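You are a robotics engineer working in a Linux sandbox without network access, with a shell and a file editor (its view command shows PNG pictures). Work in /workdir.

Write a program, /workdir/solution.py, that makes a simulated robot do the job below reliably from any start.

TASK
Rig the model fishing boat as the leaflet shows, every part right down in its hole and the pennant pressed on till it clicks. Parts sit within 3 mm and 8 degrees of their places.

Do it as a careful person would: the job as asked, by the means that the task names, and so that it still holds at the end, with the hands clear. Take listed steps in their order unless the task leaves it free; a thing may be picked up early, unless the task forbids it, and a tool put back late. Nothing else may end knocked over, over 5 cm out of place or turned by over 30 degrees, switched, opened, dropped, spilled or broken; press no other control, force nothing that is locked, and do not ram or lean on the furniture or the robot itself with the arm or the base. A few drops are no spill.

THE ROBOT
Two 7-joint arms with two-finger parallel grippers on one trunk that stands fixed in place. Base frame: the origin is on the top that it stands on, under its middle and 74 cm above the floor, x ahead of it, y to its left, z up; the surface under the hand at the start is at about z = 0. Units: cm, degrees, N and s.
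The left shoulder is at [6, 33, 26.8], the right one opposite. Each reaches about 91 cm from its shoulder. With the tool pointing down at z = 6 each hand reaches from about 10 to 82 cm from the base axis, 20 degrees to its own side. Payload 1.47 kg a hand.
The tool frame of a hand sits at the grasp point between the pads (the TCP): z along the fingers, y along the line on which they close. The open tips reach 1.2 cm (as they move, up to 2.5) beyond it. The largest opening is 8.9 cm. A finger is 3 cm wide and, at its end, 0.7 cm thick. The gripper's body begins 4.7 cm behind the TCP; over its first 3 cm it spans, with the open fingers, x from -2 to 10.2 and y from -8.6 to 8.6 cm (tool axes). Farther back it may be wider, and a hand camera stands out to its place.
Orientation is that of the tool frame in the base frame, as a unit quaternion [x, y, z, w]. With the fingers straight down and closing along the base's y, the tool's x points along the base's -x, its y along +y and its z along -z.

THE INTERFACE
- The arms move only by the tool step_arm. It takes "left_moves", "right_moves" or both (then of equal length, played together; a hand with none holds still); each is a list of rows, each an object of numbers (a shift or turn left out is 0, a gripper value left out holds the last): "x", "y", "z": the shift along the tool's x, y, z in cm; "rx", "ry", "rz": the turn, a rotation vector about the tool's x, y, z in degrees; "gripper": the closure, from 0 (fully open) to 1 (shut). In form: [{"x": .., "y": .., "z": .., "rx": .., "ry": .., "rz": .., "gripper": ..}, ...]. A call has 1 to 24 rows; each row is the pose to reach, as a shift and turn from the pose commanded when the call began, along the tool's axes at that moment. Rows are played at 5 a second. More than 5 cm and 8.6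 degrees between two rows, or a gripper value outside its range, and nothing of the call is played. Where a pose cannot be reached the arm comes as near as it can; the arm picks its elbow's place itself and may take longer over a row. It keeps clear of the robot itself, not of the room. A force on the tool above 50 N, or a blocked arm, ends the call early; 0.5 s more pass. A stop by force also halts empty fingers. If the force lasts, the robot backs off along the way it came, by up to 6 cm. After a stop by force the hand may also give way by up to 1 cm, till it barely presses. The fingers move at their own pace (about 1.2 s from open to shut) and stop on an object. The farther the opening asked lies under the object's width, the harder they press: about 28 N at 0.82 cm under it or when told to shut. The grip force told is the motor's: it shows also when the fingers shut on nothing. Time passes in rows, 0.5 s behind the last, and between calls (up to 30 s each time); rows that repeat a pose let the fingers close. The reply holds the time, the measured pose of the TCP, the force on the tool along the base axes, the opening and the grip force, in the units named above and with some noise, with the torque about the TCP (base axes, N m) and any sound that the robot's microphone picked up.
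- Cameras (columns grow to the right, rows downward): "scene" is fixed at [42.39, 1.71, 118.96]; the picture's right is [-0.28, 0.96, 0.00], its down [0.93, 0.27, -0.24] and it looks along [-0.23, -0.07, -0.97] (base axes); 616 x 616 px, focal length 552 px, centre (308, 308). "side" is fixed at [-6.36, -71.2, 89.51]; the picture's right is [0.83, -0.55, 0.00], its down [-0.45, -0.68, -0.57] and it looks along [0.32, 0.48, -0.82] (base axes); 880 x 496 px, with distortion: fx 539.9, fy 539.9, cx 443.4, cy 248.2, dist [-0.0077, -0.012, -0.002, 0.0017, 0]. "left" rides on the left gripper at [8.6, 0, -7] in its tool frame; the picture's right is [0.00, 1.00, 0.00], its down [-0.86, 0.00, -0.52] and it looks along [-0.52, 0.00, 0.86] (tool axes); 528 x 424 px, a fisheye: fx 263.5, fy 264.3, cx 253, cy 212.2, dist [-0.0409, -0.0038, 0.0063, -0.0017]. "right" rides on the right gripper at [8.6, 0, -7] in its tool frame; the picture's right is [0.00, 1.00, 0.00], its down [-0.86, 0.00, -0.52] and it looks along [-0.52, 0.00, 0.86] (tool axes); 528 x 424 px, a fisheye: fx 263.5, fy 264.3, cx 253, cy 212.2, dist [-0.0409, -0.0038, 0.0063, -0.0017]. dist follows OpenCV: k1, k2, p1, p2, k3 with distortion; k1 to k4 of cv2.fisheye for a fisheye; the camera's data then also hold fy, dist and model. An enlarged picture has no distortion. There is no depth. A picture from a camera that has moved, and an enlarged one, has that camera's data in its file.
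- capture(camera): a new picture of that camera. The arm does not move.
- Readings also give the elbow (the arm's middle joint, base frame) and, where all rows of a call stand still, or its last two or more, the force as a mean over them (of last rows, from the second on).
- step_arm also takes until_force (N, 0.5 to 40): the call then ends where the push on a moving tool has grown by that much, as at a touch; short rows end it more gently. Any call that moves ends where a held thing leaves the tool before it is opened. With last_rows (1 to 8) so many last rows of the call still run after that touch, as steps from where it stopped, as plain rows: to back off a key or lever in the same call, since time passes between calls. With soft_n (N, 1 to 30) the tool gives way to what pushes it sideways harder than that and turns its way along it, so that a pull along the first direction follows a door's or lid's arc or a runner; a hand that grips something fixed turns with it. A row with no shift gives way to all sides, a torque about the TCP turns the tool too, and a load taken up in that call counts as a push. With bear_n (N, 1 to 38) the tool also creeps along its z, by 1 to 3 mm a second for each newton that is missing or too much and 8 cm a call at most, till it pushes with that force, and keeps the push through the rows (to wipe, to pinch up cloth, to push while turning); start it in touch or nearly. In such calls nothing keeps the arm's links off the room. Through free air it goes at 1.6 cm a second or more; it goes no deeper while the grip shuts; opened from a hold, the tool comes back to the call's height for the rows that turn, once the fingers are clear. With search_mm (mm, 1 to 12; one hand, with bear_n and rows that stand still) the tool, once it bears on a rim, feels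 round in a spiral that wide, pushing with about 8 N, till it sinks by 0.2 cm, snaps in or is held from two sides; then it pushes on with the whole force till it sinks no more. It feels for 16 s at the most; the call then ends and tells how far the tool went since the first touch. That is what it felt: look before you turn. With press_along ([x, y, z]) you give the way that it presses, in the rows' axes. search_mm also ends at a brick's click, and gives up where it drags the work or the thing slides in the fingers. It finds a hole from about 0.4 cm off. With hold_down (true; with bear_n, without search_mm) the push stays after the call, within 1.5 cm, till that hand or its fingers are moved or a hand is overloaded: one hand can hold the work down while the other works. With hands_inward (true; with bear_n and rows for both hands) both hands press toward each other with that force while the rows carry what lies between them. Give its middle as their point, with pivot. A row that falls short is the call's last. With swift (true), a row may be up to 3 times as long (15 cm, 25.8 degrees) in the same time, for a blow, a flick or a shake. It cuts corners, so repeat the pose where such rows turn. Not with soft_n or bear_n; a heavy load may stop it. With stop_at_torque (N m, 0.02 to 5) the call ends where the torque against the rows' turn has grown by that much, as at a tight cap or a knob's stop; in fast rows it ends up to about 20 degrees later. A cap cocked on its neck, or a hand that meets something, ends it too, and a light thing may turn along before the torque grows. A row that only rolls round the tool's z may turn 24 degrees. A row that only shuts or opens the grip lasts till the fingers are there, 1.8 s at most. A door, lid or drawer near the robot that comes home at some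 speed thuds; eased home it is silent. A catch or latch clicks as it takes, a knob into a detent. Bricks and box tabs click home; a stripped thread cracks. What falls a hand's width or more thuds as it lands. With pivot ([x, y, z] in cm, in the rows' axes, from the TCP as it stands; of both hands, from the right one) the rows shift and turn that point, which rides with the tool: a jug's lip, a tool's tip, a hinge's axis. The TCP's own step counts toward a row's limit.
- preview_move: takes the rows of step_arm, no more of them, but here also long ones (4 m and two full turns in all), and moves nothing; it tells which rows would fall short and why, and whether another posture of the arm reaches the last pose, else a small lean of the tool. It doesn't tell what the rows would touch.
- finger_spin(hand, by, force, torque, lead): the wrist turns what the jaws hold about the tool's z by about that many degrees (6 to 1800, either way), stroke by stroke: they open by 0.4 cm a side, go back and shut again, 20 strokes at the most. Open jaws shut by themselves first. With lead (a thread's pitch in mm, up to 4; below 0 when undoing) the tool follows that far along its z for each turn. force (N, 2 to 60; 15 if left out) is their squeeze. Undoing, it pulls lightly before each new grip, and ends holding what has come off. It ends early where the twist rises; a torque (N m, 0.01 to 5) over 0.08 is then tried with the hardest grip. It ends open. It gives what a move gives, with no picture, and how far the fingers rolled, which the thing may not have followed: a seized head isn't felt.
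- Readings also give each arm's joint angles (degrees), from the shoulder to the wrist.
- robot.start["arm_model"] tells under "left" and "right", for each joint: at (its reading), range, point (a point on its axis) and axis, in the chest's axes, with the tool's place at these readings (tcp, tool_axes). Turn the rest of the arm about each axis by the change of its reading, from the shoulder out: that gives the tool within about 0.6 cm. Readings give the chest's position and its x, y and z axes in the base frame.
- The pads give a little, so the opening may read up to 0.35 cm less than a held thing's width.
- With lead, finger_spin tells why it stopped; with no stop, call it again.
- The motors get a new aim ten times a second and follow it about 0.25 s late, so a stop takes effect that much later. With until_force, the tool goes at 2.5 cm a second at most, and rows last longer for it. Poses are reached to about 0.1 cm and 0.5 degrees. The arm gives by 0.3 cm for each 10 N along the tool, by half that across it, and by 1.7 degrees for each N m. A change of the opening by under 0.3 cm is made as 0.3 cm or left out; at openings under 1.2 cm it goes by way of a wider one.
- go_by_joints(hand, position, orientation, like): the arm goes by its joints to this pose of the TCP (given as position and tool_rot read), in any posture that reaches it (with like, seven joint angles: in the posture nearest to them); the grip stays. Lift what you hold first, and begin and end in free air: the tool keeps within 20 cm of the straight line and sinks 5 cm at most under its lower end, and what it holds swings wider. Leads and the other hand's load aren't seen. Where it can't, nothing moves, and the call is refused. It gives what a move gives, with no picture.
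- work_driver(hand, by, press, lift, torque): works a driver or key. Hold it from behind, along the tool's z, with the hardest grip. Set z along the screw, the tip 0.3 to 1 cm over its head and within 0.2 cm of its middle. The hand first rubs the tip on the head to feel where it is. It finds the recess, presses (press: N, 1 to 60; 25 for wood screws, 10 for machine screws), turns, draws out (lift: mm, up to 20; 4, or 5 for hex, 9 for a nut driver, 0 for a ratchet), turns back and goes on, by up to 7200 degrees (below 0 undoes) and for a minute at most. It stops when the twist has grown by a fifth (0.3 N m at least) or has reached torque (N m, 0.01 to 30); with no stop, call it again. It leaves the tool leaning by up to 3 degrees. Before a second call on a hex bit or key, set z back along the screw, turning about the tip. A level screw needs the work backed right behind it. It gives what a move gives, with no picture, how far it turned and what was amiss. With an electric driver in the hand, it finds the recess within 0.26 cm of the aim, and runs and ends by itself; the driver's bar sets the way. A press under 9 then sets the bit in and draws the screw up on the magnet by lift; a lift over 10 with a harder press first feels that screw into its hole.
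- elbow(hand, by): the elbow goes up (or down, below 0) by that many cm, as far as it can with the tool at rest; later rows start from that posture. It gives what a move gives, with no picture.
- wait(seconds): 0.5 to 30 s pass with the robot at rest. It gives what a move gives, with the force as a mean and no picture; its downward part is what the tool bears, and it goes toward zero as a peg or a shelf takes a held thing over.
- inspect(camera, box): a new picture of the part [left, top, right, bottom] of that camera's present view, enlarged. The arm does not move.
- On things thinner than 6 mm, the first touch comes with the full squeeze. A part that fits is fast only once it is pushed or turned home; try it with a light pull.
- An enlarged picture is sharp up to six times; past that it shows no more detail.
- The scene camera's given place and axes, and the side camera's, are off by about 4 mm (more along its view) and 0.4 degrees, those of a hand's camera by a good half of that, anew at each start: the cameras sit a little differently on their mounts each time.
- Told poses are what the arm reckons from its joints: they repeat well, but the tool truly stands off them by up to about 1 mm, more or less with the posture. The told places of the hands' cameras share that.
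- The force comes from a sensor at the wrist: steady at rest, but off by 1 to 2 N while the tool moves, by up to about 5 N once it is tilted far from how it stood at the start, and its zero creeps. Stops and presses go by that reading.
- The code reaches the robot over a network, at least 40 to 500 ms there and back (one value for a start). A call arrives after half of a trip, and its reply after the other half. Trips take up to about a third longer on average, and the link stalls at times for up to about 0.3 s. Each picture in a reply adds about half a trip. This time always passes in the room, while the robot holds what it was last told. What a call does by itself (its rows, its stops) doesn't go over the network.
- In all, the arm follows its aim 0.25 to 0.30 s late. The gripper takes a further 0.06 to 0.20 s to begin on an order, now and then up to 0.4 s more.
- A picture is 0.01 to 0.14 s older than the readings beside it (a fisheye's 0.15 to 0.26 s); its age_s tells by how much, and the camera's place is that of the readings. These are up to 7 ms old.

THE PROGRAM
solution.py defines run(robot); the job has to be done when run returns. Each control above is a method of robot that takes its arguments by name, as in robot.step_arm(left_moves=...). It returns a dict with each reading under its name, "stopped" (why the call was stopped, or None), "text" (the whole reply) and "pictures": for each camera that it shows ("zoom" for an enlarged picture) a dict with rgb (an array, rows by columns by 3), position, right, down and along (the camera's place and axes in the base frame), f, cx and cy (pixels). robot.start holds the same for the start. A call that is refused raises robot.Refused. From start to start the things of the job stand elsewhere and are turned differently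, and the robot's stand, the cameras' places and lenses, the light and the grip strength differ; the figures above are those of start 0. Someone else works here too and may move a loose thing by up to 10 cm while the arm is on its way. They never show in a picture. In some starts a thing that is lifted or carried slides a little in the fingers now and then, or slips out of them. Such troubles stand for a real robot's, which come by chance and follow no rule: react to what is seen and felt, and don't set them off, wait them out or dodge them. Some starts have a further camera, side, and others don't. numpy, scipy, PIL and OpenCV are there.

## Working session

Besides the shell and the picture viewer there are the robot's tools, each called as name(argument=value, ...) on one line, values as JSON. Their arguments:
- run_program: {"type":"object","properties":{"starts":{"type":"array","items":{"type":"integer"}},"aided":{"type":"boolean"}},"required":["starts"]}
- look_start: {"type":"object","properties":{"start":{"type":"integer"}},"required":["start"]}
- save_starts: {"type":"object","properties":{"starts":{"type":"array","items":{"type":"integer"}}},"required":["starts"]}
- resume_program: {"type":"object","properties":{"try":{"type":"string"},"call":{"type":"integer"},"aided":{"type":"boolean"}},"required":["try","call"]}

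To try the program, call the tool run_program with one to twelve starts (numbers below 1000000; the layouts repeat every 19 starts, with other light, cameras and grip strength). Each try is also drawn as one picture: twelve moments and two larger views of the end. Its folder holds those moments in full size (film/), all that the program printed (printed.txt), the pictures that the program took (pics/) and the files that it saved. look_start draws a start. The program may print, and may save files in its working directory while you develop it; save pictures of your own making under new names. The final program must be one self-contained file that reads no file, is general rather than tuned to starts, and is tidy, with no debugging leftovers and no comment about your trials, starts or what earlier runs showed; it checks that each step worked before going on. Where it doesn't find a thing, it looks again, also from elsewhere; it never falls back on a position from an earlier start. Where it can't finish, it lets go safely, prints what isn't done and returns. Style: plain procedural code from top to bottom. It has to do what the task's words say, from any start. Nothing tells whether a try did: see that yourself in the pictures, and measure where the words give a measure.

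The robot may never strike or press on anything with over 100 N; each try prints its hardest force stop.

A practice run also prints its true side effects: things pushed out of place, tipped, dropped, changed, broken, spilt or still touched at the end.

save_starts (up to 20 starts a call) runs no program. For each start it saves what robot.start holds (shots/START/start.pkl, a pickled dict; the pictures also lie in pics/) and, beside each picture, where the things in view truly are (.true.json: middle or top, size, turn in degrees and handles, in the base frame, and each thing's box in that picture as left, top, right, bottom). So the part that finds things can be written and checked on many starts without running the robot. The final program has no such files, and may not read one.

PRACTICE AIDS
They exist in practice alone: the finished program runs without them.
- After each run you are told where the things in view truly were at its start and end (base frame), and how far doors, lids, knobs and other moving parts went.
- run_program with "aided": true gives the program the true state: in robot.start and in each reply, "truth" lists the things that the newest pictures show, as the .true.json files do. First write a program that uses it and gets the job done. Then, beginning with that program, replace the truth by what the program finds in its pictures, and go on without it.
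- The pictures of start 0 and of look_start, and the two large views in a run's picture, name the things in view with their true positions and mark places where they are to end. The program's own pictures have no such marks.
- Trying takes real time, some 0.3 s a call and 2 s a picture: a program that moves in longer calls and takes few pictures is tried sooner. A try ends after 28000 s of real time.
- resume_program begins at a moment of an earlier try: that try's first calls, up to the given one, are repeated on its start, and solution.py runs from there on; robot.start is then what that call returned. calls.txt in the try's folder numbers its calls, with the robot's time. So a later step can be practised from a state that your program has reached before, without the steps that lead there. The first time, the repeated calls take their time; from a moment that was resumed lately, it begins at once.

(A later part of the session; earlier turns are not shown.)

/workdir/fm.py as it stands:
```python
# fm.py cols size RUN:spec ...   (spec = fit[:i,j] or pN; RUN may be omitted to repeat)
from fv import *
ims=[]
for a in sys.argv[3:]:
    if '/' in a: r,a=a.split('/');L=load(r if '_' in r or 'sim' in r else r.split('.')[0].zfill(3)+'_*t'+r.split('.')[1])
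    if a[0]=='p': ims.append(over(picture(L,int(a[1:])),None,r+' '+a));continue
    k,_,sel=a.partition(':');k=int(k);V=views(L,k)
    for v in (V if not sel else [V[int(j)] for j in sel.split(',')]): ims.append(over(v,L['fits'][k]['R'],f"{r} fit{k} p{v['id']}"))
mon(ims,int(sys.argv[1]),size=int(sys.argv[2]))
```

```bash
cd /workdir && cat src/g_planning.py
```

```text
# ---------------------------------------------------------------- choosing grips

# How far the tips pass the grip point, and how far that point lies off the middle of the pads.
BITES = np.array([(depth, aside) for depth in (1.7, 1.1, 0.75, 0.45, 0.25) for aside in (0, -0.5, 0.5, -1, 1)])
SLACKS, RELEASE = np.array([1.8, 0.9]), 0.9    # how much wider than the part the fingers open to take it and let it go
BITE_COSTS = 0.35 / BITES[:, 0] + 0.5 * BITES[:, 1] ** 2 + 0.6 / SLACKS[:, None] - 0.5
MEETINGS = ((32, 0, 33), (22, 0, 33), (42, 0, 33), (32, 0, 42))    # where one hand may pass a part to the other


def hand_gaps(room, poses, balls, enough):
    """For each pose of the tool, the least gap between these balls of it and the room."""
    return room_gaps(room, apply_each(poses, balls[:, :3]), balls[:, 3], enough)


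@functools.cache
def room_of(name):
    """The part alone, as something to keep off."""
    return dict(tree=cKDTree(SHAPES[kind(name)]["crust"]), floor=-np.inf)


@functools.cache
def grip_families(name, to_seat):
    """Each way to turn the tool for a grip: its width, and for each bite the tool's pose on the part and its costs."""
    grips = GRIPS[kind(name)]
    if not to_seat:
        grips = HANDLES[kind(name)] + [(*grip[:3], 3) for grip in grips]
    families = []
    for point, lines, width, cost in grips:
        for axes in (line @ turn(EY, lean) for line in lines for lean in range(0, 360, 15)):
            poses = np.array([pose(point + axes @ (aside, 0, depth - tip_reach(width)), axes)
                              for depth, aside in BITES])
            shut = hand_gaps(room_of(name), poses, fine_hand(width) + (0, 0, 0.2, 0), 0.3)
            gaps = [np.minimum(shut, hand_gaps(room_of(name), poses, fine_hand(width + slack), 0.1))
                    for slack in SLACKS]
            costs = np.where((shut < 0.15) & (np.array(gaps) > -0.08), cost + BITE_COSTS, np.inf)
            if np.isfinite(costs.min()):
                families.append(dict(width=width, axes=axes, poses=poses, costs=costs))
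    return families


def lean_cost(axes, steepest):
    """How unwelcome it is to lean the tool so; the camera may look down at most that far from upright."""
    lean = np.degrees(np.arccos(np.clip(-axes[2, 2], -1, 1)))
    slant = np.degrees(np.arccos(np.clip(axes[2] @ (0.6, 0, -0.8), -1, 1)))
    return np.inf if lean > 95 or slant > steepest else (lean / 65) ** 2 + 0.5 * (slant / steepest) ** 2


def leg(T, direction, gaps_at, wanted):
    """Tool poses from T in that direction, until gaps_at tells of the gap wanted or of the best there is."""
    poses = np.array([shifted(T, direction * distance) for distance in np.arange(1.5, 26, 1.5)])
    gaps = gaps_at(poses)
    return poses[:max(3, 1 + np.argmax(gaps >= min(wanted, gaps.max())))]


def station(hand, name, T, hold, opening, room):
    """How the arm stands with the part at T, backs off empty and rises loaded; None if it cannot."""
    tool = T @ inverse(hold)
    rough, other_arm = rough_hand(opening), room.get("other_arm", standing_arm(OTHER[hand], PARKED))

    def arm_costs(postures):
        centres, radii = arm_balls(hand, postures, rough)
        links = slice(FOREARM.start, len(LINK_BALLS))
        gaps = np.minimum(room_gaps(room, centres[:, links], radii[links]), robot_gaps(hand, centres, radii, other_arm))
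        return np.where(gaps > 1.2, strain(postures) + 0.1 * (4.5 - gaps).clip(0) ** 2, np.inf)

    postures = postures_for(hand, tool)
    costs = arm_costs(postures) if len(postures) else np.array([np.inf])
    if np.isinf(costs.min()):
        return None
    back = leg(tool, -tool[:3, 2], lambda poses: np.minimum(
        hand_gaps(room, poses, rough, 2.5), hand_gaps(room_of(name), inverse(T) @ poses, rough, 2.5)), 2.5)
    up = leg(tool, EZ, lambda poses: hand_gaps(room, poses, np.vstack([rough, load_balls(name, hold)]), 4), 4)
    if hand_gaps(room, np.vstack([back, up]), fine_hand(opening), 0.3).min() < 0.1:
        return None
    for choice in np.argsort(costs)[:min(8, np.isfinite(costs).sum())]:
        ways = follow(hand, postures[choice], back), follow(hand, postures[choice], up)
        if ways[0] is not None and ways[1] is not None:
            cost = max(costs[choice], arm_costs(np.vstack(ways)).max())
            if np.isfinite(cost):
                return dict(cost=cost, part=T, hold=hold, back=ways[0][-1], up=ways[1][-1])
    return None


def repeats(hand, end):
    """How many steps with this part have ended short of its seat with the tool about as at this end of a carry."""
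    return sum(is_near(end["part"] @ inverse(end["hold"]), T, 12, 25) for T in now[hand]["tried"])


def plan_carry(name, start, seats, hands, room):
    """The best hand, grip and postures that take the part from the start to one of the seats.

    With no seats, it is only to be picked up. The cost is infinite where there is no way.
    """
    families, ends = grip_families(kind(name), bool(seats)), [start, *seats]
    leans = np.array([[lean_cost(T[:3, :3] @ family["axes"], 55 if end else 72) for end, T in enumerate(ends)]
                      for family in families])
    leans = leans[:, :1] + (leans[:, 1:] if seats else 0)
    floors = leans + [[family["costs"].min()] for family in families]

    @functools.cache
    def crowding(family, end, slack):
        shut, opened = (fine_hand(families[family]["width"] + extra) for extra in (0, slack))
        gaps = hand_gaps(room, ends[end] @ families[family]["poses"], np.vstack([shut[shut[:, 2] > 1.5], opened]), 0.35)
        return np.where(gaps > 0.08, 20 * (0.35 - gaps) ** 2, np.inf)

    @functools.cache
    def stand(hand, family, bite, end, slack):
        hold, opening = inverse(families[family]["poses"][bite]), families[family]["width"] + slack
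        return station(hand, name, ends[end], hold, opening, room)

    best, patience = dict(cost=np.inf, hand=hands[0]), 25
    for family, goal in zip(*np.unravel_index(np.argsort(floors, axis=None), floors.shape)):
        if floors[family, goal] + 0.4 >= best["cost"] or patience <= 0:
            break
        costs = families[family]["costs"] + leans[family, goal] + [crowding(family, 0, slack) for slack in SLACKS]
        if seats and np.isfinite(costs.min()):
            costs += crowding(family, goal + 1, RELEASE)
        if costs.min() + 0.3 >= best["cost"]:
            continue
        wide, bite = np.unravel_index(costs.argmin(), costs.shape)
        patience -= np.isfinite(best["cost"])
        for hand in hands:
            pick = stand(hand, family, bite, 0, SLACKS[wide])
            put = pick and seats and stand(hand, family, bite, goal + 1, RELEASE)
            cost = costs.min() + sum(end["cost"] + repeats(hand, end) for end in (pick, put) if end)
            if (put if seats else pick) and cost < best["cost"]:
                best = dict(cost=cost, hand=hand, pick=pick, put=put, width=families[family]["width"],
                            slack=SLACKS[wide])
    return best


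def resting_places(name, rests):
    """Poses of the part in these ways of resting, turned every way, on the freest spots of the table."""
    crusts = np.vstack([apply(T, SHAPES[kind(other)]["crust"]) for other, T in places.items() if other != name])
    spots = np.mgrid[22:56:2, -50:60:2].reshape(2, -1).T
    merits = cKDTree(crusts[:, :2]).query(spots)[0].clip(0, 12) - 0.04 * np.linalg.norm(spots - (38, 0), axis=1)
    poses = []
    for _ in range(2):
        best = spots[merits.argmax()]
        merits[np.linalg.norm(spots - best, axis=1) < 15] = -np.inf
        for rest in rests:
            twins = len(same_turns(name, 45)) if abs(rest[2, 2]) > 0.99 and kind(name) not in ROUND else 1
            poses += [pose(np.r_[best, 0], turn(EZ, yaw)) @ rest for yaw in range(0, 360 // twins, 45 // twins)]
    return poses


def plan_way(name):
    """The carry to the part's seat or, where that is awkward, a way to pick it up for the other hand."""
    room, seats = room_without(name), seats_of(name)
    plans = [plan_carry(name, places[name], seats, HANDS, room)]
    if plans[0]["cost"] > 5:
        for hand in HANDS:
            plans.append(plan_carry(name, places[name], [], [hand], room))
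            plans[-1]["cost"] += 3 + min(plan_carry(name, seats[0], seats[:1], [OTHER[hand]], room)["cost"] / 2, 8)
    plan = min(plans, key=lambda plan: plan["cost"])
    if np.isinf(plan["cost"]):
        now["lost"][name] = places[name]
        raise Trouble(f"no grip reaches the {name}")
    return plan


def offer_posture(giver, axes):
    """An easy posture that holds the part out with the tool turned so and lets the hand draw back, or None."""
    arm, room, other_arm = now[giver], room_without(), standing_arm(OTHER[giver], PARKED)
    grip_point = apply(arm["hold"], GRIPS[kind(arm["holds"])][-1][0])
    for point in MEETINGS:
        tool = pose(point - axes @ grip_point, axes)
        for posture in sorted(postures_for(giver, tool), key=strain)[:24:6]:
            way = follow(giver, posture, [tool @ pose(-back * EZ) for back in range(0, 13, 3)])
            if way is not None and free_gaps(giver, way, tool_balls(giver), room, other_arm).min() > 3:
                return posture
    return None


def plan_pass(giver, seats):
    """The other hand's carry from this one to one of the seats, with the posture that offers the part; or None."""
    name, hold = now[giver]["holds"], now[giver]["hold"]
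    postures = [offer_posture(giver, turn(EZ, yaw * MIRROR[giver][1]) @ turn(EY, tilt) @ turn(EZ, roll))
                for yaw, tilt in ((90, 90), (45, 90), (90, 135), (70, 60)) for roll in range(0, 360, 45)]
    offers = [(tool_at(giver, posture), posture) for posture in postures if posture is not None]
    best = dict(cost=np.inf)
    for number, (tool, posture) in enumerate(sorted(offers, key=lambda offer: -(offer[0] @ hold)[2, 2])):
        room = room_without(**gripper_poses(giver, tool) | gripper_poses(giver, tool, RELEASE))
        balls = standing_arm(giver, posture)
        room.update(other_arm=balls[balls[:, 3] > 2], spare=0.2)
        plan = plan_carry(name, tool @ hold, seats, [OTHER[giver]], room)
        best = min(best, dict(plan, offer=posture), key=lambda plan: plan["cost"])
        if best["cost"] < 2.5 + 0.12 * number:
            break
    return best if np.isfinite(best["cost"]) else None


def best_station(hand, goals):
    """The best way to bring the part, as it is held now, to one of the goals, or None."""
    arm, room = now[hand], room_without()
    opening = arm["width"] + RELEASE
    best, least = None, np.inf
    for T in goals:
        tool = T @ inverse(arm["hold"])
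        lean, gap = lean_cost(tool[:3, :3], 75), hand_gaps(room, tool[None], fine_hand(opening), 0.3)[0]
        put = gap > 0.05 and lean < least and station(hand, arm["holds"], T, arm["hold"], opening, room)
        if put and lean + put["cost"] < least:
            best, least = put, lean + put["cost"]
    return best


def plan_rest(hand):
    """How to put the held part on the table, as it would rest there or else as it is held."""
    name, axes = now[hand]["holds"], held_pose(hand)[:3, :3]
    corners = corners_of(name, pose(axes=axes))
    as_held = pose(-np.r_[corners.mean(0)[:2], corners[:, 2].min()], axes)
    for rests in (rest_poses(name), [as_held, shifted(as_held, EZ)]):
        put = best_station(hand, resting_places(name, rests))
        if put:
            return put
    raise Trouble(f"the {name} cannot be put anywhere as it is held")


def plan_press(name):
    """The hand and its postures for pressing on top of a part with shut fingers."""
    room, top = room_without(name), SHAPES[name]["corners"][:, 2].max()
    choices = []
    for lean in (0, -15, 15):
        for hand in HANDS:
            for yaw in range(0, 360, 30):
                tips = pose(top * EZ, turn(EZ, yaw) @ turn(EY, 180 + lean))
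                put = station(hand, name, places[name], inverse(tips @ pose(-tip_reach(0) * EZ)), 0, room)
                if put:
                    choices.append((put["cost"] + abs(put["back"] - now[hand]["posture"]).mean() / 30, hand, put))
        if choices:
            return min(choices, key=lambda choice: choice[0])[1:]
    raise Trouble(f"no hand reaches the top of the {name}")
```

```bash
cd /workdir && cat src/h_job.py
```

```text
# ---------------------------------------------------------------- measuring


def is_long(name):
    return bool(SHAPES[kind(name)]["radius"] > 6)


def measure(name, guess, pictures, point, play, *wider_plays):
    """Match a standing thing anew, trusting the last picture most; its play is about the point, in base axes."""
    views = [view_of(picture, name) for picture in pictures]
    T, support = widening_fit(views, guess, pose(point), play, wider_plays)
    if support < SURE:
        now["lost"][name] = guess
        raise Trouble(f"the {name} is not where it should be")
    note_place(name, refine(views[-1:], T, pose(point), (0.06, 0.06, 0.01, 0.001, 0.001, 0.002))[0])


def measure_seat(name, pictures):
    """Match anew the hull or, for the part that goes on top of it, the mast."""
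    if SEATS[name][0] == "mainsail":
        foot = seats_of("mainsail")[0][:3, 3]
        measure("mainsail", pose(foot, places["mainsail"][:3, :3]), pictures, foot, (0.2, 0.2, 0.1, 0.02, 0.02, 0.04))
    else:
        T = places["hull"]
        level = pose(T[:3, 3] * (1, 1, 0), turn(EZ, np.degrees(np.arctan2(T[1, 0], T[0, 0])))) @ rest_poses("hull")[0]
        measure("hull", level, pictures, seats_of(name)[0][:3, 3], (0.3, 0.3, 0.12, 0.001, 0.001, 0.02))


def portraits(hand):
    """A picture of the held part and, if it is long, one of its foot."""
    name, T = now[hand]["holds"], held_pose(hand)
    return [snap(hand, corners_of(name, T), 6)] + [snap(hand, T[:3, 3], 8) for _ in range(is_long(name))]


def bring_helper(hand, name, T):
    """Bring the other hand's camera to where it shows much of the part at T, and not as this hand's does."""
    body, target = SHAPES[kind(name)], middle_of(name, T)
    ways = lathe([(0.92, 0.4), (0.75, 0.66)], sides=12)
    ways = ways[ways @ unit((now[hand]["tool"] @ CAMERA - T)[:3, 3]) < 0.65]
    eyes = target + (27 + body["radius"]) * ways
    dots, normals = apply(T, body["dots"][:300]), body["dot_normals"][:300] @ T[:3, :3].T
    things = {**places, **gripper_poses(hand)}
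    shown = np.array([(normals @ way).clip(0) @ (first_hits(dict(camera=pose(eye)), things, dots)[0] > 0.99)
                      for eye, way in zip(eyes, ways)])
    for share in (0.7, 0.35):
        if is_parked(OTHER[hand]):
            with contextlib.suppress(OutOfReach):
                look_from(eyes[shown >= share * shown.max()], target, [OTHER[hand]], False)


def side_pictures(hand, name, T):
    """The part at T as the other hand sees it, if that stands by, squared with where it shows the boat."""
    if is_parked(OTHER[hand]):
        return []
    mark, point = "mainsail" if name == "pennant" else "hull", seats_of(name)[0][:3, 3]
    picture = snap(OTHER[hand], np.vstack([corners_of(name, T), point + box(12, 12, (-3, 0))]))
    seen, support = fit([view_of(picture, mark)], places[mark], pose(point), (0.25, 0.25, 0.25, 0.003, 0.003, 0.003))
    picture["camera"] = places[mark] @ inverse(seen) @ picture["camera"]
    return [picture] if support > SURE else []


def measure_hold(hand, hold):
    """See how the part lies in the fingers; it must not have slid from the hold that the plan counts on."""
    arm = now[hand]
    name = arm["holds"]
    views = [view_of(picture, name) for picture in portraits(hand) + side_pictures(hand, name, held_pose(hand))]
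    pads = arm["tool"] @ pose((0, 0, tip_reach(arm["width"]) - 1))
    slides = np.outer((0.7, 1, 1, 2, 3, 1), (0.4, 0.04, 0.4, 0.015, 0.15, 0.06))
    T, support = widening_fit(views, arm["tool"] @ hold, pads, (0.2, 0.06, 0.2, 0.01, 0.02, 0.03), slides)
    arm["sure"] = support > SURE
    arm["hold"] = inverse(arm["tool"]) @ T
    if not arm["sure"] or not is_near(inverse(arm["hold"]), inverse(hold), 0.4, 4):
        raise Trouble(f"the {name} has slid in the fingers")


def check_seated(hand, name):
    """Draw back from a part that should now sit in its place, and see how it does."""
    seat = nearest_seat(name, places[name])
    around = np.vstack([corners_of(name, seat), seat[:3, 3] + box(10, 10, 0)])
    pictures = [snap(hand, around)]
    back_off(hand)
    pictures.append(snap(hand, around))
    measure_seat(name, pictures)
    seat = nearest_seat(name, seat)
    pictures += side_pictures(hand, name, seat)
    measure(name, seat, pictures, seat[:3, 3], (0.05, 0.05, 0.05, 0.03, 0.03, 0.06), (0.2, 0.2, 0.8, 0.06, 0.06, 0.1))


# ---------------------------------------------------------------- taking and fitting parts

# Where a part is tried in turn, toward the camera and across that way, from where its seat is seen.
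NUDGES = 0.14 * np.array([(0, 0), (0, 0), (1, 0), (-1, 0), (0, 1), (0, -1), (2, 0), (-2, 0),
                          (1, 1), (-1, -1), (1, -1), (-1, 1), (3, 0), (-3, 0)])


def glide(hand, goal, force=6):
    """Move straight to the goal through what should be free air."""
    stopped = move(hand, goal, 0.5, until_force=force)["stopped"]
    if not is_near(now[hand]["tool"], goal, 0.3, 2):
        raise Trouble(f"the {hand} hand has met something" if stopped else f"the {hand} hand has fallen short")


def back_off(hand):
    """Draw the hand out into free air: upward with a load, else along its fingers."""
    arm, other, balls = now[hand], OTHER[hand], tool_balls(hand)
    room = room_without(**{now[other]["holds"]: held_pose(other), **gripper_poses(other)} if holder() == other else {})
    direction, wanted = (EZ, 4) if arm["holds"] else (-arm["tool"][:3, 2], 2.5)
    if hand_gaps(room, arm["tool"][None], balls, 3)[0] < 2:
        goal = leg(arm["tool"], direction, lambda poses: hand_gaps(room, poses, balls, wanted), wanted)[-1]
        check_arrival(hand, move(hand, goal, 0.5, until_force=20))


def take(name, plan):
    """Look at the part on the way in, grip it, and lift it clear or have the other hand let go of it."""
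    hand, expected, grip = plan["hand"], places[name], inverse(plan["pick"]["hold"])
    arm = now[hand]
    rise, lean = (0.08, 0.004) if abs(expected[2, :3]).max() > 0.9999 else (0.2, 0.06)
    if in_slot(name) and SLOTS[name][0] == "sail_rack":
        rise, lean = 0.08, 0.03
    set_opening(hand, plan["width"] + plan["slack"])
    go(hand, plan["pick"]["back"])
    pictures = []
    for _ in range(2):
        pictures.append(snap(hand, corners_of(name), 6))
        measure(name, expected, pictures, expected[:3, 3], (0.4, 0.4, rise, lean, lean, 0.1))
        if not is_near(places[name], expected, 1, 10):
            now["lost"][name] = places[name]
            raise Trouble(f"the {name} has moved")
        if not is_near(arm["tool"], places[name] @ grip, 0.15, 1.5):
            glide(hand, places[name] @ grip)
    set_opening(hand, 0)
    if abs(arm["width"] - plan["width"]) > 0.4:
        set_opening(hand, max(arm["width"], plan["width"]) + RELEASE)
        now["lost"][name] = places[name]
        raise Trouble(f"the fingers have not got the {name}")
    giver, now["heard"] = holder(), ""
    arm.update(holds=name, hold=inverse(arm["tool"]) @ places.pop(name), bite=arm["width"],
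               sure=True, to_seat=bool(plan["put"]))
    if giver:
        now[giver].update(holds=None, hold=None)
        set_opening(giver, now[giver]["width"] + RELEASE)
    back_off(giver or hand)


def let_go(hand):
    arm = now[hand]
    places[arm["holds"]] = held_pose(hand)
    arm.update(holds=None, hold=None)
    set_opening(hand, arm["width"] + RELEASE)


def set_down(hand, put):
    """Lower the held part onto the table until it touches, and leave it there."""
    arm = now[hand]
    name = arm["holds"]
    go(hand, put["up"])
    if arm["sure"]:
        measure_hold(hand, put["hold"])
        glide(hand, shifted(put["part"], EZ) @ inverse(arm["hold"]))
    move(hand, shifted(put["part"], -1.4 * EZ) @ inverse(arm["hold"]), 0.1, until_force=3)
    let_go(hand)
    now["lost"][name] = places[name]
    now["laid"].add(name)
    back_off(hand)


def hover(hand, goal):
    """Bring the held part exactly to the goal; the arm ignores tiny steps, so each correction bobs."""
    glide(hand, goal @ inverse(now[hand]["hold"]))
    for bob in (0.15, 0):
        miss = goal[:3, 3] - held_pose(hand)[:3, 3]
        if np.hypot(*miss[:2]) > 0.06:
            glide(hand, shifted(now[hand]["tool"], miss + bob * EZ))


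def push(hand, seat, force):
    """Push the held part along the seat's axis till it meets that force; gives its height over the seat."""
    depth = (inverse(seat) @ held_pose(hand))[2, 3] + 0.3 + 0.04 * force
    move(hand, shifted(now[hand]["tool"], -depth * seat[:3, 2]), 0.1, until_force=force)
    return (inverse(seat) @ held_pose(hand))[2, 3]


def insert(hand, put):
    """Line the held part up with its seat by sight, push it right down and let it go."""
    arm = now[hand]
    name = arm["holds"]
    stroke = STROKES[kind(name)]

    def seat(height=0.0):
        return nearest_seat(name, put["part"]) @ pose(height * EZ)

    deep_enough = put["part"][2, 3] - seat()[2, 3] + 0.35
    go(hand, put["up"])
    measure_hold(hand, put["hold"])
    far = snap(hand, seat()[:3, 3], 18)
    measure_seat(name, [far])
    if not is_near(seat(), put["part"], 1.2, 6):
        raise Trouble("the boat has moved")
    above = seat(held_pose(hand)[2, 3] - seat()[2, 3]) @ inverse(arm["hold"])
    if not is_near(arm["tool"], above, 0.25, 1.5):
        glide(hand, above)
    for tries, (toward, across) in enumerate(NUDGES):
        glide(hand, seat(stroke + 1.5) @ inverse(arm["hold"]))
        if tries == (0 if is_long(name) else 1):
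            bring_helper(hand, name, held_pose(hand))
        near = snap(hand, seat()[:3, 3], 14)
        measure_seat(name, [snap(hand, seat()[:3, 3], 28) if tries else far, near])
        measure_hold(hand, put["hold"])
        way = unit((near["camera"] - seat())[:3, 3] * (1, 1, 0))
        hover(hand, shifted(seat(stroke + 0.25), toward * way + across * np.cross(EZ, way)))
        height = push(hand, seat(), 8)
        if 0.2 < height < stroke - 0.35:
            height = push(hand, seat(), 11)
        if height < deep_enough:
            measure_hold(hand, put["hold"])
            let_go(hand)
            check_seated(hand, name)
            return
    arm["to_seat"] = False
    raise Trouble(f"the {name} does not find its seat")


def press_home(name):
    """Press on the part with the tips of the shut fingers, harder and harder, until it clicks."""
    hand, put = plan_press(name)
    set_opening(hand, 0)
    go(hand, put["back"])
    point = put["part"][:3, 3]
    measure(name, put["part"], [snap(hand, corners_of(name), 6)], point, (0.3, 0.3, 0.03, 0.004, 0.004, 0.03))
    touch = places[name] @ inverse(put["hold"])
    glide(hand, shifted(touch, 0.8 * EZ))
    move(hand, shifted(touch, -0.6 * EZ), 0.1, until_force=3)
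    for _ in range(30):
        if has_clicked() or now[hand]["force"][2] > 41 or now[hand]["tool"][2, 3] < touch[2, 3] - 0.9:
            break
        move(hand, shifted(now[hand]["tool"], -0.18 * EZ), 0.1)
    move(hand, shifted(now[hand]["tool"], 3 * EZ), 0.3)
    check_seated(hand, name)


def has_clicked():
    return "snap" in now["heard"] or "click" in now["heard"]


def carry(name, plan):
    take(name, plan)
    if plan["put"]:
        insert(plan["hand"], plan["put"])


def move_on(hand):
    """Take a held part to its seat, or far enough in to drop home; failing that, to where it can be gripped anew."""
    arm = now[hand]
    name = arm["holds"]
    seats = seats_of(name) if arm["sure"] and arm["to_seat"] else []
    upright = [rest for rest in rest_poses(name) if rest[2, 2] > 0.9]
    if put := best_station(hand, seats) or best_station(hand, [shifted(T, 0.4 * EZ) for T in seats]):
        insert(hand, put)
    elif put := best_station(hand, resting_places(name, upright)):
        set_down(hand, put)
    elif plan := arm["sure"] and (plan_pass(hand, seats_of(name)) or name in now["laid"] and plan_pass(hand, [])):
        go(hand, plan["offer"])
        measure_hold(hand, arm["hold"])
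        places[name] = held_pose(hand)
        carry(name, plan)
    else:
        set_down(hand, plan_rest(hand))


def install(name):
    """Bring one part to its seat, going on from wherever a trouble leaves it."""
    troubles = []
    while now["lost"] or not is_home(name) or name == "pennant" and not has_clicked():
        if len(troubles) > 24 or len(troubles) > 4 and len(set(troubles[-5:])) == 1:
            raise Trouble(f"the {name} would not go in")
        troubles.append(attempt(next_step, name))
        for hand in HANDS:
            now[hand]["tried"].append(now[hand]["tool"])
    for hand in HANDS:
        now[hand]["tried"].clear()
    now["seated"].append(name)


def clear_hands():
    """Draw both hands out into free air, an empty one first."""
    for hand in HANDS:
        places.pop(now[hand]["holds"], None)
        now["lost"].pop(now[hand]["holds"], None)
    for hand in sorted(HANDS, key=lambda hand: hand == holder()):
        back_off(hand)


def next_step(name):
    clear_hands()
    for thing in list(now["lost"]):
        locate(thing)
        del now["lost"][thing]
    if holder():
        move_on(holder())
    elif not is_home(name):
        carry(name, plan_way(name))
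    elif name == "pennant" and not has_clicked():
        press_home(name)


def attempt(action, *arguments):
    """Do the action; tells what went wrong, if anything did."""
    try:
        action(*arguments)
    except Exception as trouble:
        print(f"Trouble: {trouble}.")
        return repr(trouble)
    return None


def withdraw(hand):
    """Put down what the hand still holds, on a free spot or else right below, and take it clear of the work."""
    attempt(clear_hands)
    if now[hand]["holds"]:
        now[hand]["sure"] = False
        attempt(lambda: set_down(hand, plan_rest(hand)))
    if now[hand]["holds"]:
        move(hand, shifted(now[hand]["tool"], -now[hand]["tool"][2, 3] * EZ), until_force=3)
        let_go(hand)
        back_off(hand)
    park(hand)


def rig():
    for hand in HANDS:
        tool = now[hand]["tool"]
        move(hand, shifted(tool, max(0, 40 - tool[2, 3]) * EZ), 4)
    take_stock()
    for name in SEATS:
        if name in FITTINGS:
            now["lost"][name] = places[name]
        install(name)


def run(robot):
    begin(robot)
    attempt(rig)
    for hand in HANDS * 3:
        attempt(withdraw, hand)
    missing = [name for name in SEATS if name not in now["seated"]]
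    print(f"Not done: {', '.join(missing)}." if missing else "The boat is rigged.")
```

```bash
cd /workdir && cat mk.sh sq.sh ss.sh two.sh; cat x/debug.py; cat x/td.py; cat x/tl.py; sh sq.sh 28.75 "." 400 170 | tail -40
```

```text
cd /workdir; (cat src/*.py; echo "TRACED=[n for n in 'install take insert locate confirm set_down press_home take_stock'.split() if n in globals()]"; cat x/debug.py $@) > solution.py
# sq.sh RUN.START [regex [lines [width]]]: terse log
python3 sm.py $1 "${2:-.}" ${3:-40} 900 | grep -v 'no camera can be brought there.$' | sed 's/ lean / /g; s/ SEAT [-.,0-9]* r[-0-9,]*/ OK/g; s/\[[0-9]*s\]//; s/Trouble: no camera can be brought there./nocam/; s/\( REFUSED\)\+/ REF/g' | cut -c1-${4:-230}
# ss.sh "args1" "args2" : two offline sims, short report
i=0; for a in "$@"; do i=$((i+1)); timeout 560 python3 sim.py $a > /tmp/s$i.txt 2>&1 & done; wait
i=0; for a in "$@"; do i=$((i+1)); echo "== $a"; grep -i 'trouble\|RESULT\|!!\|Error\|rigged\|Not done\|File' /tmp/s$i.txt | uniq -c | cut -c5-110 | head -30; done
python3 $1 "range(0,19,2)" > v/o1.txt 2>&1 & python3 $1 "range(1,19,2)" > v/o2.txt 2>&1; wait; cat v/o1.txt v/o2.txt


# ======== DEV ONLY
import pickle, time, traceback
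np.set_printoptions(precision=2, suppress=True, linewidth=200)
DBG = dict(n=0, calls=0, t0=time.time(), raw=[])
def _draw(view, T):
    im = cv2.resize(view["rgb"], None, fx=1.5, fy=1.5, interpolation=cv2.INTER_CUBIC)
    for u in project(view, apply(T, outline(view, T)[0])):
        cv2.circle(im, tuple(np.round(u * 1.5 + .25).astype(int).tolist()), 1, (0, 255, 255), -1)
    return im
_rp = read_picture
def read_picture(hand, shot):
    p = _rp(hand, shot); p["rgb"] = shot["rgb"]; p["id"] = len(DBG["raw"]); DBG["raw"].append(0)
    small = {k: v for k, v in p.items() if k not in ("smooth", "slopes", "distances", "rgb")}
    small["jpg"] = cv2.imencode(".jpg", shot["rgb"][..., ::-1], [cv2.IMWRITE_JPEG_QUALITY, 97, cv2.IMWRITE_JPEG_SAMPLING_FACTOR, 0x111111])[1]
    DBG["raw"][-1] = small
    return p
_vo = view_of
def view_of(picture, name, *a):
    return dict(_vo(picture, name, *a), name=name)
_fit = fit
FITS = []
def fit(views, T, frame, play):
    R, s = _fit(views, T, frame, play)
    d = inverse(frame) @ R @ inverse(T) @ frame
    print(f"  fit{len(FITS)} {views[0]['name']} p{[v['id'] for v in views]} sup {s:.2f} d {d[:3,3]} r {turn_vector(d[:3,:3]).round(1)}")
    FITS.append(dict(name=views[0]["name"], views=[(v["id"], v["screens"]) for v in views], T=T, frame=frame, play=play, R=R, s=s))
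    return R, s
_search = search
def search(name, pictures, allowed, spots):
    r = _search(name, pictures, allowed, spots)
    print("  search", name, [p["id"] for p in pictures], [(round(float(s), 2), middle_of(name, T).round(1).tolist(), round(float(T[2, 2]), 1)) for s, T in r[:3]])
    return r
class _Spy:
    def __init__(s, r): s._r = r; s.start = r.start; s.Refused = r.Refused
    def __getattr__(s, k):
        f = getattr(s._r, k)
        def g(**kw):
            DBG["calls"] += 1
            try: r = f(**kw)
            except s.Refused as e:
                print("  REFUSED", k, e); raise
            if k != "inspect":
                h = kw.get("hand") or ("left" if "left_moves" in kw else "right")
                snd = [l for l in r["text"].split("\n") if "heard" in l.lower() or "click" in l.lower() or "thud" in l.lower() or "short" in l.lower() or "search" in l.lower()]
                print(f"  #{DBG['calls']} t{r['clock']:.0f} {k[:4]} {h[0]} {r[h+'_position']} F{r[h+'_wrist_force']} w{r[h+'_grip_width']}", {a: b for a, b in kw.items() if np.isscalar(b) and a != 'hand'} or "", (r["stopped"] or "").replace("the force on the tool changed by as much as was asked","FORCE")[:70].split(";")[0], snd or "")
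            return r
        return g
def _trace(fn):
    def g(*a, **k):
        print(">", fn.__name__, *[x for x in a if isinstance(x, str)], f"[{time.time()-DBG['t0']:.0f}s]")
        STATES[DBG["calls"]] = pickle.dumps((dict(places), {k: v for k, v in now.items() if k not in ("robot", "refusals")}))
        if time.process_time() > CPU_LIMIT: raise KeyboardInterrupt("cpu limit")
        return fn(*a, **k)
    return g
CPU_LIMIT = 1800
STATES = {}
for _n in TRACED: globals()[_n] = _trace(globals()[_n])
_run = run
def run(robot):
    try: _run(_Spy(robot))
    except BaseException: traceback.print_exc(file=__import__("sys").stdout)
    pickle.dump(dict(raw=DBG["raw"], fits=FITS, states=STATES), open("log.pkl", "wb"))
    print(f"END {time.time()-DBG['t0']:.0f}s cpu {time.process_time():.0f}", "\n" * 3000)
_tk0 = take
_push = push
def push(hand, seat, force):
    a = inverse(seat) @ held_pose(hand); h = _push(hand, seat, force); off = inverse(seat) @ held_pose(hand)
    print("  OFF", force, a[:2, 3], off[:3, 3], turn_vector(off[:3, :3]).round(1)); return h
_cs = check_seated
def check_seated(hand, name):
    _cs(hand, name); off = inverse(nearest_seat(name, places[name])) @ places[name]
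    print("  SEAT", name, is_home(name), off[:3, 3], turn_vector(off[:3, :3]).round(1))
_cm = closer_match
def closer_match(hand, name, T, resting):
    s, R = _cm(hand, name, T, resting); print("  CLOSER", name, resting, f"p{len(DBG['raw'])-1}", round(s, 2), R[:3, 3], R[2, :3]); return s, R

def take(name, p):
    H = inverse(p["pick"]["hold"]); ln = lambda T: round(float(np.degrees(np.arccos(np.clip(-T[2, 2], -1, 1)))))
    print("  PLAN", name, p["hand"], round(p["cost"], 1), "PASS" * bool(holder()), "lean", ln(p["pick"]["part"] @ H), ln(p["put"]["part"] @ H) if p["put"] else "-", "w", p["width"], "tcp", H[:3, 3], "x", H[:3, 0], "to", [0, 0, 9])
    return _tk0(name, p)
_attempt = attempt
def attempt(action, *a):
    def g():
        try: action(*a)
        except (Trouble, now["robot"].Refused): raise
        except Exception:
            traceback.print_exc(file=__import__("sys").stdout); raise
    return _attempt(g)
# offline finder test on the recorded drops: td.py "starts" [parts]
import sys;sys.path.insert(0,'/workdir')
from fv import *
cv2.setNumThreads(1)
def true_of(d):
    c=[t for r in d['truth'] for t in (r or []) if NAMES.get(t['name'])==kind(d['name'])]
    return list({tuple(np.round(t['centre'])):t for t in c}.values())
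def case(L,d,extra={}):
    begin(Fake(0));places.update(d['places']);places.update(extra);now['floor']=0
    return [picture(L,i) for i in d['ids']]
def err(d,T):
    ts=true_of(d);tilt=np.degrees(np.arccos(np.clip(T[2,2],-1,1)))
    return min([(round(float(np.linalg.norm(middle_of(d['name'],T)-t['centre'])),1),round(abs(tilt-t['tilt'])),t['centre'][2],t['tilt']) for t in ts],default=(99,99,0,0))
if __name__=='__main__':
  for s in eval(sys.argv[1]):
    L=load(f'032_start{s}');D=pickle.load(open(f'runs/032_start{s}/drops.pkl','rb'));found={};R={}
    for d in D:
        n=d['name'];t=time.time();P=case(L,d,found)
        m=search_space(n,P,d['target']);sc,T=m[0];e=err(d,T);ok=e[0]<.6 and (e[1]<10 or n=='tiller' and e[1]>170)
        V=[view_of(p,n) for p in P];R[n]=(m,ok)
        if ok:found[n]=T
        ts=true_of(d);far=min([np.hypot(*(t['centre']-d['target'])[:2]) for t in ts],default=99);ok|=not ts and sc>.75
        if ok:found[n]=T
        if not ok or sc<.7:print(s,n,f'd{far:.0f}','ok' if ok else 'BAD',round(sc,2),np.array([rate(v,T,T[None],.05)[0] for v in V]).round(1),e,[i for i,(_,A) in enumerate(m) if err(d,A)[0]<.55 and err(d,A)[1]<9][:1],f'{time.time()-t:.0f}s',flush=True)
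    pickle.dump(R,open(f'x/found{s}.pkl','wb'));print(s,len(found),'of',len(D))
import sys;sys.path.insert(0,'/workdir')
from tp import *
def desc(p):
    H=inverse(p['pick']['hold'])
    return f" [{p['hand'][0]} {p['cost']:.1f} {lean(p['pick']['part']@H):.0f}"+(f"/{lean(p['put']['part']@H):.0f}" if p['put'] else '')+f" w{p['width']}]"
def chain(n,steps=6):
    s=''
    for h in HANDS:now[h].update(tried=[],holds=None,hold=None)
    for i in range(steps):
        h=holder()
        if h:
            put=best_station(h,resting_places(n,[r for r in rest_poses(n) if r[2,2]>.9]))
            p=None if put else plan_pass(h)
            if not p:
                try:put=put or plan_rest(h)
                except Trouble:s+=' NOREST';break
                places[n]=put['part'];s+=f" down{put['part'][2,2]:.1f}"
            now[h].update(holds=None,hold=None)
            if not p:continue
        else:
            try:p=plan_way(n);places.pop(n)
            except Trouble: return s+' NONE'
        s+=desc(p)
        if p['put']:return s+' ok'
        T=p['pick']['part']@inverse(p['pick']['hold'])
        now[p['hand']].update(holds=n,hold=p['pick']['hold'],width=p['width'],tool=T);now[p['hand']]['tried'].append(T)
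    for h in HANDS:now[h].update(tried=[],holds=None,hold=None)
    return s+' LOOP'
if __name__=='__main__':
  for n in eval(sys.argv[1]):
    setup(4)
    for m in list(SEATS)[:list(SEATS).index(n)]:places[m]=seats_of(m)[0]
    for r in rest_poses(n):
        t=time.time();spot=resting_places(n,[pose()])[0];places[n]=spot@pose(axes=turn(EZ,70))@r
        print(n,r[2,:3].round(1),chain(n),f'{time.time()-t:.0f}s',flush=True)
#24 rudder  [right 3.1  45 45 w 1.2] <.07,.01,-.07> OK
#51 tiller  [left 1.9  0 2 w 1.8] <.04,.00,-.01> OK
#80 deckhouse  C(p30 1.31 41.4,-23.3,1.2 up1.0) [right 0.7  15 15 w 4] 25:dec.62
 #99 ! deckhouse has slid in the fingers. <-.03,-.03,.01> OK
#114 hatch  C(p42 1.17 39.3,-34.2,1.0 up1.0) [right 1.1  0 0 w 4] <-.14,-.03,.79> <-.09,-.10,-.01> OK
#148 cask  C(p56 1.02 12.4,-7.9,2.4 up-1.0) [left 4.5  15 - w 0.8] 53:cas.55
 #159 ! cask is not where it should be. C(p59 1.25 12.9,-7.5,1.2 up1.0) [left 1.2  15 15 w 1.87] <.04,-.11,1.12> <-.01,.05,1.00> <-.09,.00,1.07> <.14,.03,1.15> <-.04,-.22
 #262 ! cask has slid in the fingers. 161:cas.65 <-.00,.03,1.04> <.01,.03,-.04> OK
#295 windlass  C(p124 1.24 11.7,-18.4,1.2 up1.0) [left 1.0  0 0 w 1.2] <-.04,-.00,-.17>
 #324 ! windlass has slid in the fingers. <-.10,.02,-.22> OK
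#338 mizzen  [left 0.6  13 15 w 0.7] <.04,.06,-.08> OK
#366 mainsail  [left 0.4  17 15 w 0.88] <.04,.08,1.67> <.04,.02,-.11> OK
#407 jib  [left 0.5  0 0 w 0.2] <.03,.00,1.43> <.00,-.02,-.14> OK
#441 pole 1  [left 0.7  15 15 w 0.72] <.14,-.02,-.06> 273:hul.66 OK
#478 pole 2  [left 0.7  15 15 w 0.72] <-.02,-.06,-.09> OK
#510 pennant  [left 2.1  30 32 w 1.29]
 #524 ! pennant has slid in the fingers. 302:mai.00
 #526 ! mainsail is not where it should be.
 #544 ! pennant has slid in the fingers. 307:mai.00
 #546 ! mainsail is not where it should be. 308:pen.57
 #565 ! pennant has slid in the fingers. 315:mai.00
 #567 ! mainsail is not where it should be. 318:mai.00
 #585 ! mainsail is not where it should be. 321:mai.00
 #603 ! mainsail is not where it should be. 324:mai.00
 #621 ! mainsail is not where it should be. 327:mai.00
 #639 ! mainsail is not where it should be.
 #639 ! pennant would not go in. set_down
 #649 Not done: pennant.
 #649 END 2480s cpu 368
```

```bash
cd /workdir && grep -n "fit29[6-9]\|fit30[0-8]\|PLAN pennant\|Trouble" runs/028_start75/printed.txt | tail -32 | cut -c1-200; python3 fm.py 3 400 28.75/300:0 28.75/302:0 28.75/301:0
```

```text
123:Trouble: the deckhouse has slid in the fingers.
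208:Trouble: the cask is not where it should be.
384:Trouble: the cask has slid in the fingers.
473:Trouble: the windlass has slid in the fingers.
708:  PLAN pennant left 2.1  lean 30 32 w 1.29 tcp [-0.64  0.    3.41] x [ 0.87 -0.    0.5 ] to [0, 0, 9]
724:  fit296 pennant p[221] sup 0.73 d [-0.08 -0.01  0.02] r [ 0.   1.6 -0.1]
725:  fit297 pennant p[221] sup 0.74 d [-0.08 -0.01  0.01] r [-0.   1.8 -0.1]
726:  fit298 pennant p[221] sup 0.74 d [-0.08 -0.01  0.01] r [-0.   1.8 -0.1]
727:  fit299 pennant p[221] sup 0.82 d [-0.46 -0.01  0.59] r [ -2.4 -15.3  12.4]
728:Trouble: the pennant has slid in the fingers.
731:  fit300 pennant p[222] sup 0.74 d [ 0.03 -0.   -0.01] r [-0.2 -0.2 -0. ]
732:  fit301 pennant p[222] sup 0.79 d [-0.   -0.    0.02] r [-0.1 -0.4 -0.1]
733:  fit302 mainsail p[223] sup 0.00 d [ 0. -0.  0.] r [0. 0. 0.]
734:Trouble: the mainsail is not where it should be.
751:  fit303 pennant p[229] sup 0.71 d [ 0.   -0.    0.03] r [-0.5 -0.1  3.4]
752:  fit304 pennant p[229] sup 0.80 d [-0.02  0.02  0.07] r [-0.6 -1.1  0.9]
753:Trouble: the pennant has slid in the fingers.
756:  fit305 pennant p[230] sup 0.80 d [-0.03  0.02  0.02] r [-0.4  0.5  0.5]
757:  fit306 pennant p[230] sup 0.83 d [-0.03 -0.    0.01] r [-0.2  0.4  0.1]
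758:  fit307 mainsail p[231] sup 0.00 d [-0.  0.  0.] r [0. 0. 0.]
759:Trouble: the mainsail is not where it should be.
777:  fit308 pennant p[237] sup 0.57 d [ 0.07 -0.03  0.02] r [-0.1  0.   1.5]
783:Trouble: the pennant has slid in the fingers.
788:Trouble: the mainsail is not where it should be.
808:Trouble: the mainsail is not where it should be.
828:Trouble: the mainsail is not where it should be.
848:Trouble: the mainsail is not where it should be.
868:Trouble: the mainsail is not where it should be.
869:Trouble: the pennant would not go in.
```

View /workdir/v/a.png

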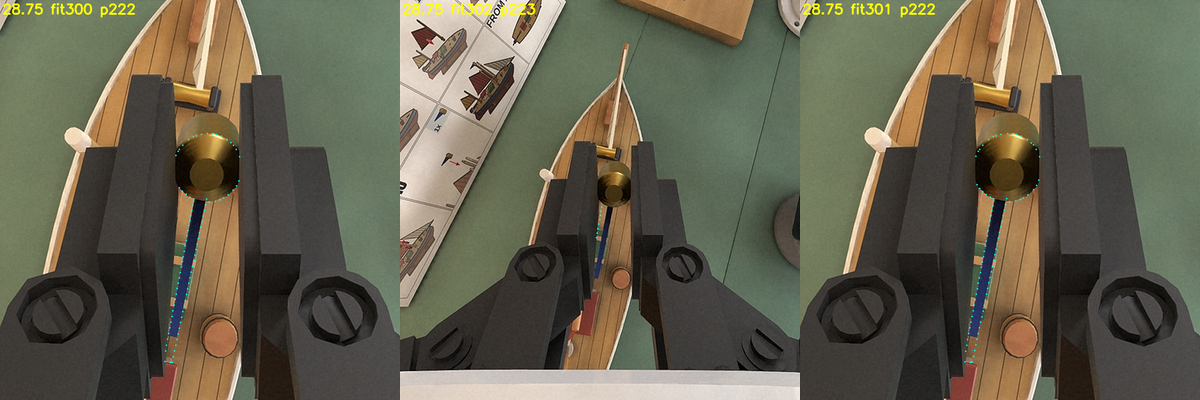

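```bash
cd /workdir && cat ed.py x/exp8.py tp.py fv.py | head -150
```

```text
import glob
def sub(a,b,n=1):
    hits=[f for f in sorted(glob.glob('/workdir/src/*.py')) if a in open(f).read()]
    assert len(hits)==1,(len(hits),a)
    s=open(hits[0]).read();assert s.count(a)==n,(s.count(a),a);open(hits[0],'w').write(s.replace(a,b))
def fn(name,text):
    import re
    for f in sorted(glob.glob('/workdir/src/*.py')):
        s=open(f).read();m=re.search(r'^def '+name+r'\(.*?(?=^\n\n|\Z)',s,re.S|re.M)
        if m:
            open(f,'w').write(s[:m.start()]+(text.strip('\n')+'\n'+s[m.end():] if text else s[m.end()+2:]));return
    raise Exception(name)
def _run(robot):
    begin(robot); rng = np.random.default_rng(int(abs(robot.start["left_position"][0]) * 100)); OUT = []
    for hand in HANDS:
        tool = now[hand]["tool"]; move(hand, shifted(tool, max(0, 40 - tool[2, 3]) * EZ), 4)
    take_stock(); real_back = back_off
    def one(name):
        global back_off
        clear_hands()
        if name in FITTINGS: now["lost"][name] = places[name]; locate(name)
        now["lost"].clear(); on = SEATS[name][0]
        if on != "hull": places[on] = seats_of(on)[0]
        try: plan = plan_carry(name, places[name], seats_of(name), HANDS, room_without(name))
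        finally:
            if on != "hull": del places[on]
        if np.isinf(plan["cost"]): return
        hand = plan["hand"]; early = rng.random() < .25
        if early: back_off = lambda h: move(h, shifted(now[h]["tool"], rng.uniform(2, 8) * EZ), .5)
        try: take(name, plan)
        finally: back_off = real_back
        if not early:
            room = room_without(); way = find_way(hand, now[hand]["posture"], plan["put"]["up"], tool_balls(hand), room, standing_arm(OTHER[hand]), True)
            u = min(rng.uniform(0, 1.15), .9999) * (len(way) - 1); k = int(u); way = [*way[:k + 1], way[k] + (u - k) * (way[k + 1] - way[k])]
            for a, b in zip(way, way[1:]): swing(hand, a, b, room)
        T = held_pose(hand); now[hand].update(holds=None, hold=None); set_opening(hand, now[hand]["width"] + 2); robot.wait(seconds=1.5)
        move(hand, shifted(now[hand]["tool"], 10 * EZ)); set_opening(hand, 0)
        target = middle_of(name, T) * (1, 1, 0) + 3 * EZ
        pictures = views_around(name, target)
        OUT.append(dict(name=name, lost=T, target=target, ids=[p["id"] for p in pictures], places=dict(places), truth=TRUTH[-4:]))
    TRUTH = []; real = robot._r.inspect
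    class R2:
        def __getattr__(s, k):
            if k != "inspect": return getattr(robot, k)
            def f(**kw):
                r = robot.inspect(**kw); TRUTH.append(r.get("truth")); return r
            return f
    now["robot"] = R2()
    for name in SEATS:
        attempt(one, name)
        if holder(): h = holder(); now[h].update(holds=None, hold=None); set_opening(h, 8)
    pickle.dump(OUT, open("drops.pkl", "wb"))
from dev import *
import sys
def setup(l):
    begin(Fake(l));places.update(pickle.load(open(f'x/places{l}.pkl','rb')));now['floor']=0
    tr=truth(l)
    for n,z in zip(TOPS,(8,2.4,2.4)):places[n]=pose(np.r_[places[n][:2,3],z],turn(EZ,np.degrees(np.arctan2(places[n][1,0],places[n][0,0]))))
    places.update({n:places[r]@T for n,(r,T) in SLOTS.items() if n not in FITTINGS})
    for n in FITTINGS:
        if n in tr: places[n]=tr[n]
    for k,r,c,n in((14,'023_start52',433,'cask'),(5,'023_start43',110,'deckhouse')):
        if l==k: places[n]=pickle.load(open(f'x/lying{l}.pkl','rb'))
def lean(T): return np.degrees(np.arccos(np.clip(-T[2,2],-1,1)))
if __name__=='__main__':
  sys.path.insert(0,'x');from tl import chain;import re
  for l in eval(sys.argv[1]):
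    setup(l);s=f'L{l}';T0=time.time()
    for n,(on,seat) in SEATS.items():
        c=chain(n);m=re.fullmatch(r' \[. ([\d.]+) [^]]*\] ok',c)
        if not m or float(m[1])>2.6:s+=f' | {n[:4]}{c}'
        places[n]=places[on]@seat
    print(s,f'{time.time()-T0:.0f}s',flush=True)
from dev import *
import sys
def load(r):
    d=glob.glob(f'runs/{r}')[-1];L=pickle.load(open(d+'/log.pkl','rb'));return L
def picture(L,i):
    p=dict(L['raw'][i]);rgb=cv2.imdecode(p['jpg'],1)[...,::-1].copy()
    smooth = cv2.GaussianBlur(rgb.astype(np.float32), (0, 0), 1.0)
    slopes = np.array([cv2.Sobel(smooth, -1, 1, 0), cv2.Sobel(smooth, -1, 0, 1)]) / 8
    return dict(p,rgb=rgb,smooth=smooth,slopes=slopes,distances=[])
def views(L,k):
    F=L['fits'][k];return [dict(picture(L,i),body=SHAPES[kind(F['name'])],screens=s) for i,s in F['views']]
def over(v,T,tag='',z=2):
    im=cv2.resize(v['rgb'],None,fx=z,fy=z,interpolation=cv2.INTER_CUBIC)
    if T is not None:
      for u in project(v,apply(T,outline(v,T)[0])): cv2.circle(im,tuple(np.round(u*z+(z-1)/2).astype(int).tolist()),2,(0,255,255),-1)
    cv2.putText(im,tag,(6,36),0,1.2,(255,255,0),3);return im
def state(L,call):
    k=max(c for c in L['states'] if c<=call);P,N=pickle.loads(L['states'][k]);places.clear();places.update(P);now.clear();now.update(N,refusals=[])
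if __name__=='__main__':
    L=load(sys.argv[1]);ims=[]
    for a in sys.argv[4:]:
        if a[0]=='p': ims.append(over(picture(L,int(a[1:])),None,a));continue
        k,_,sel=a.partition(':');k=int(k);V=views(L,k)
        for v in (V if not sel else [V[int(j)] for j in sel.split(',')]): ims.append(over(v,L['fits'][k]['R'],f"fit{k} p{v['id']}"))
    mon(ims,int(sys.argv[2]),size=int(sys.argv[3]))
```

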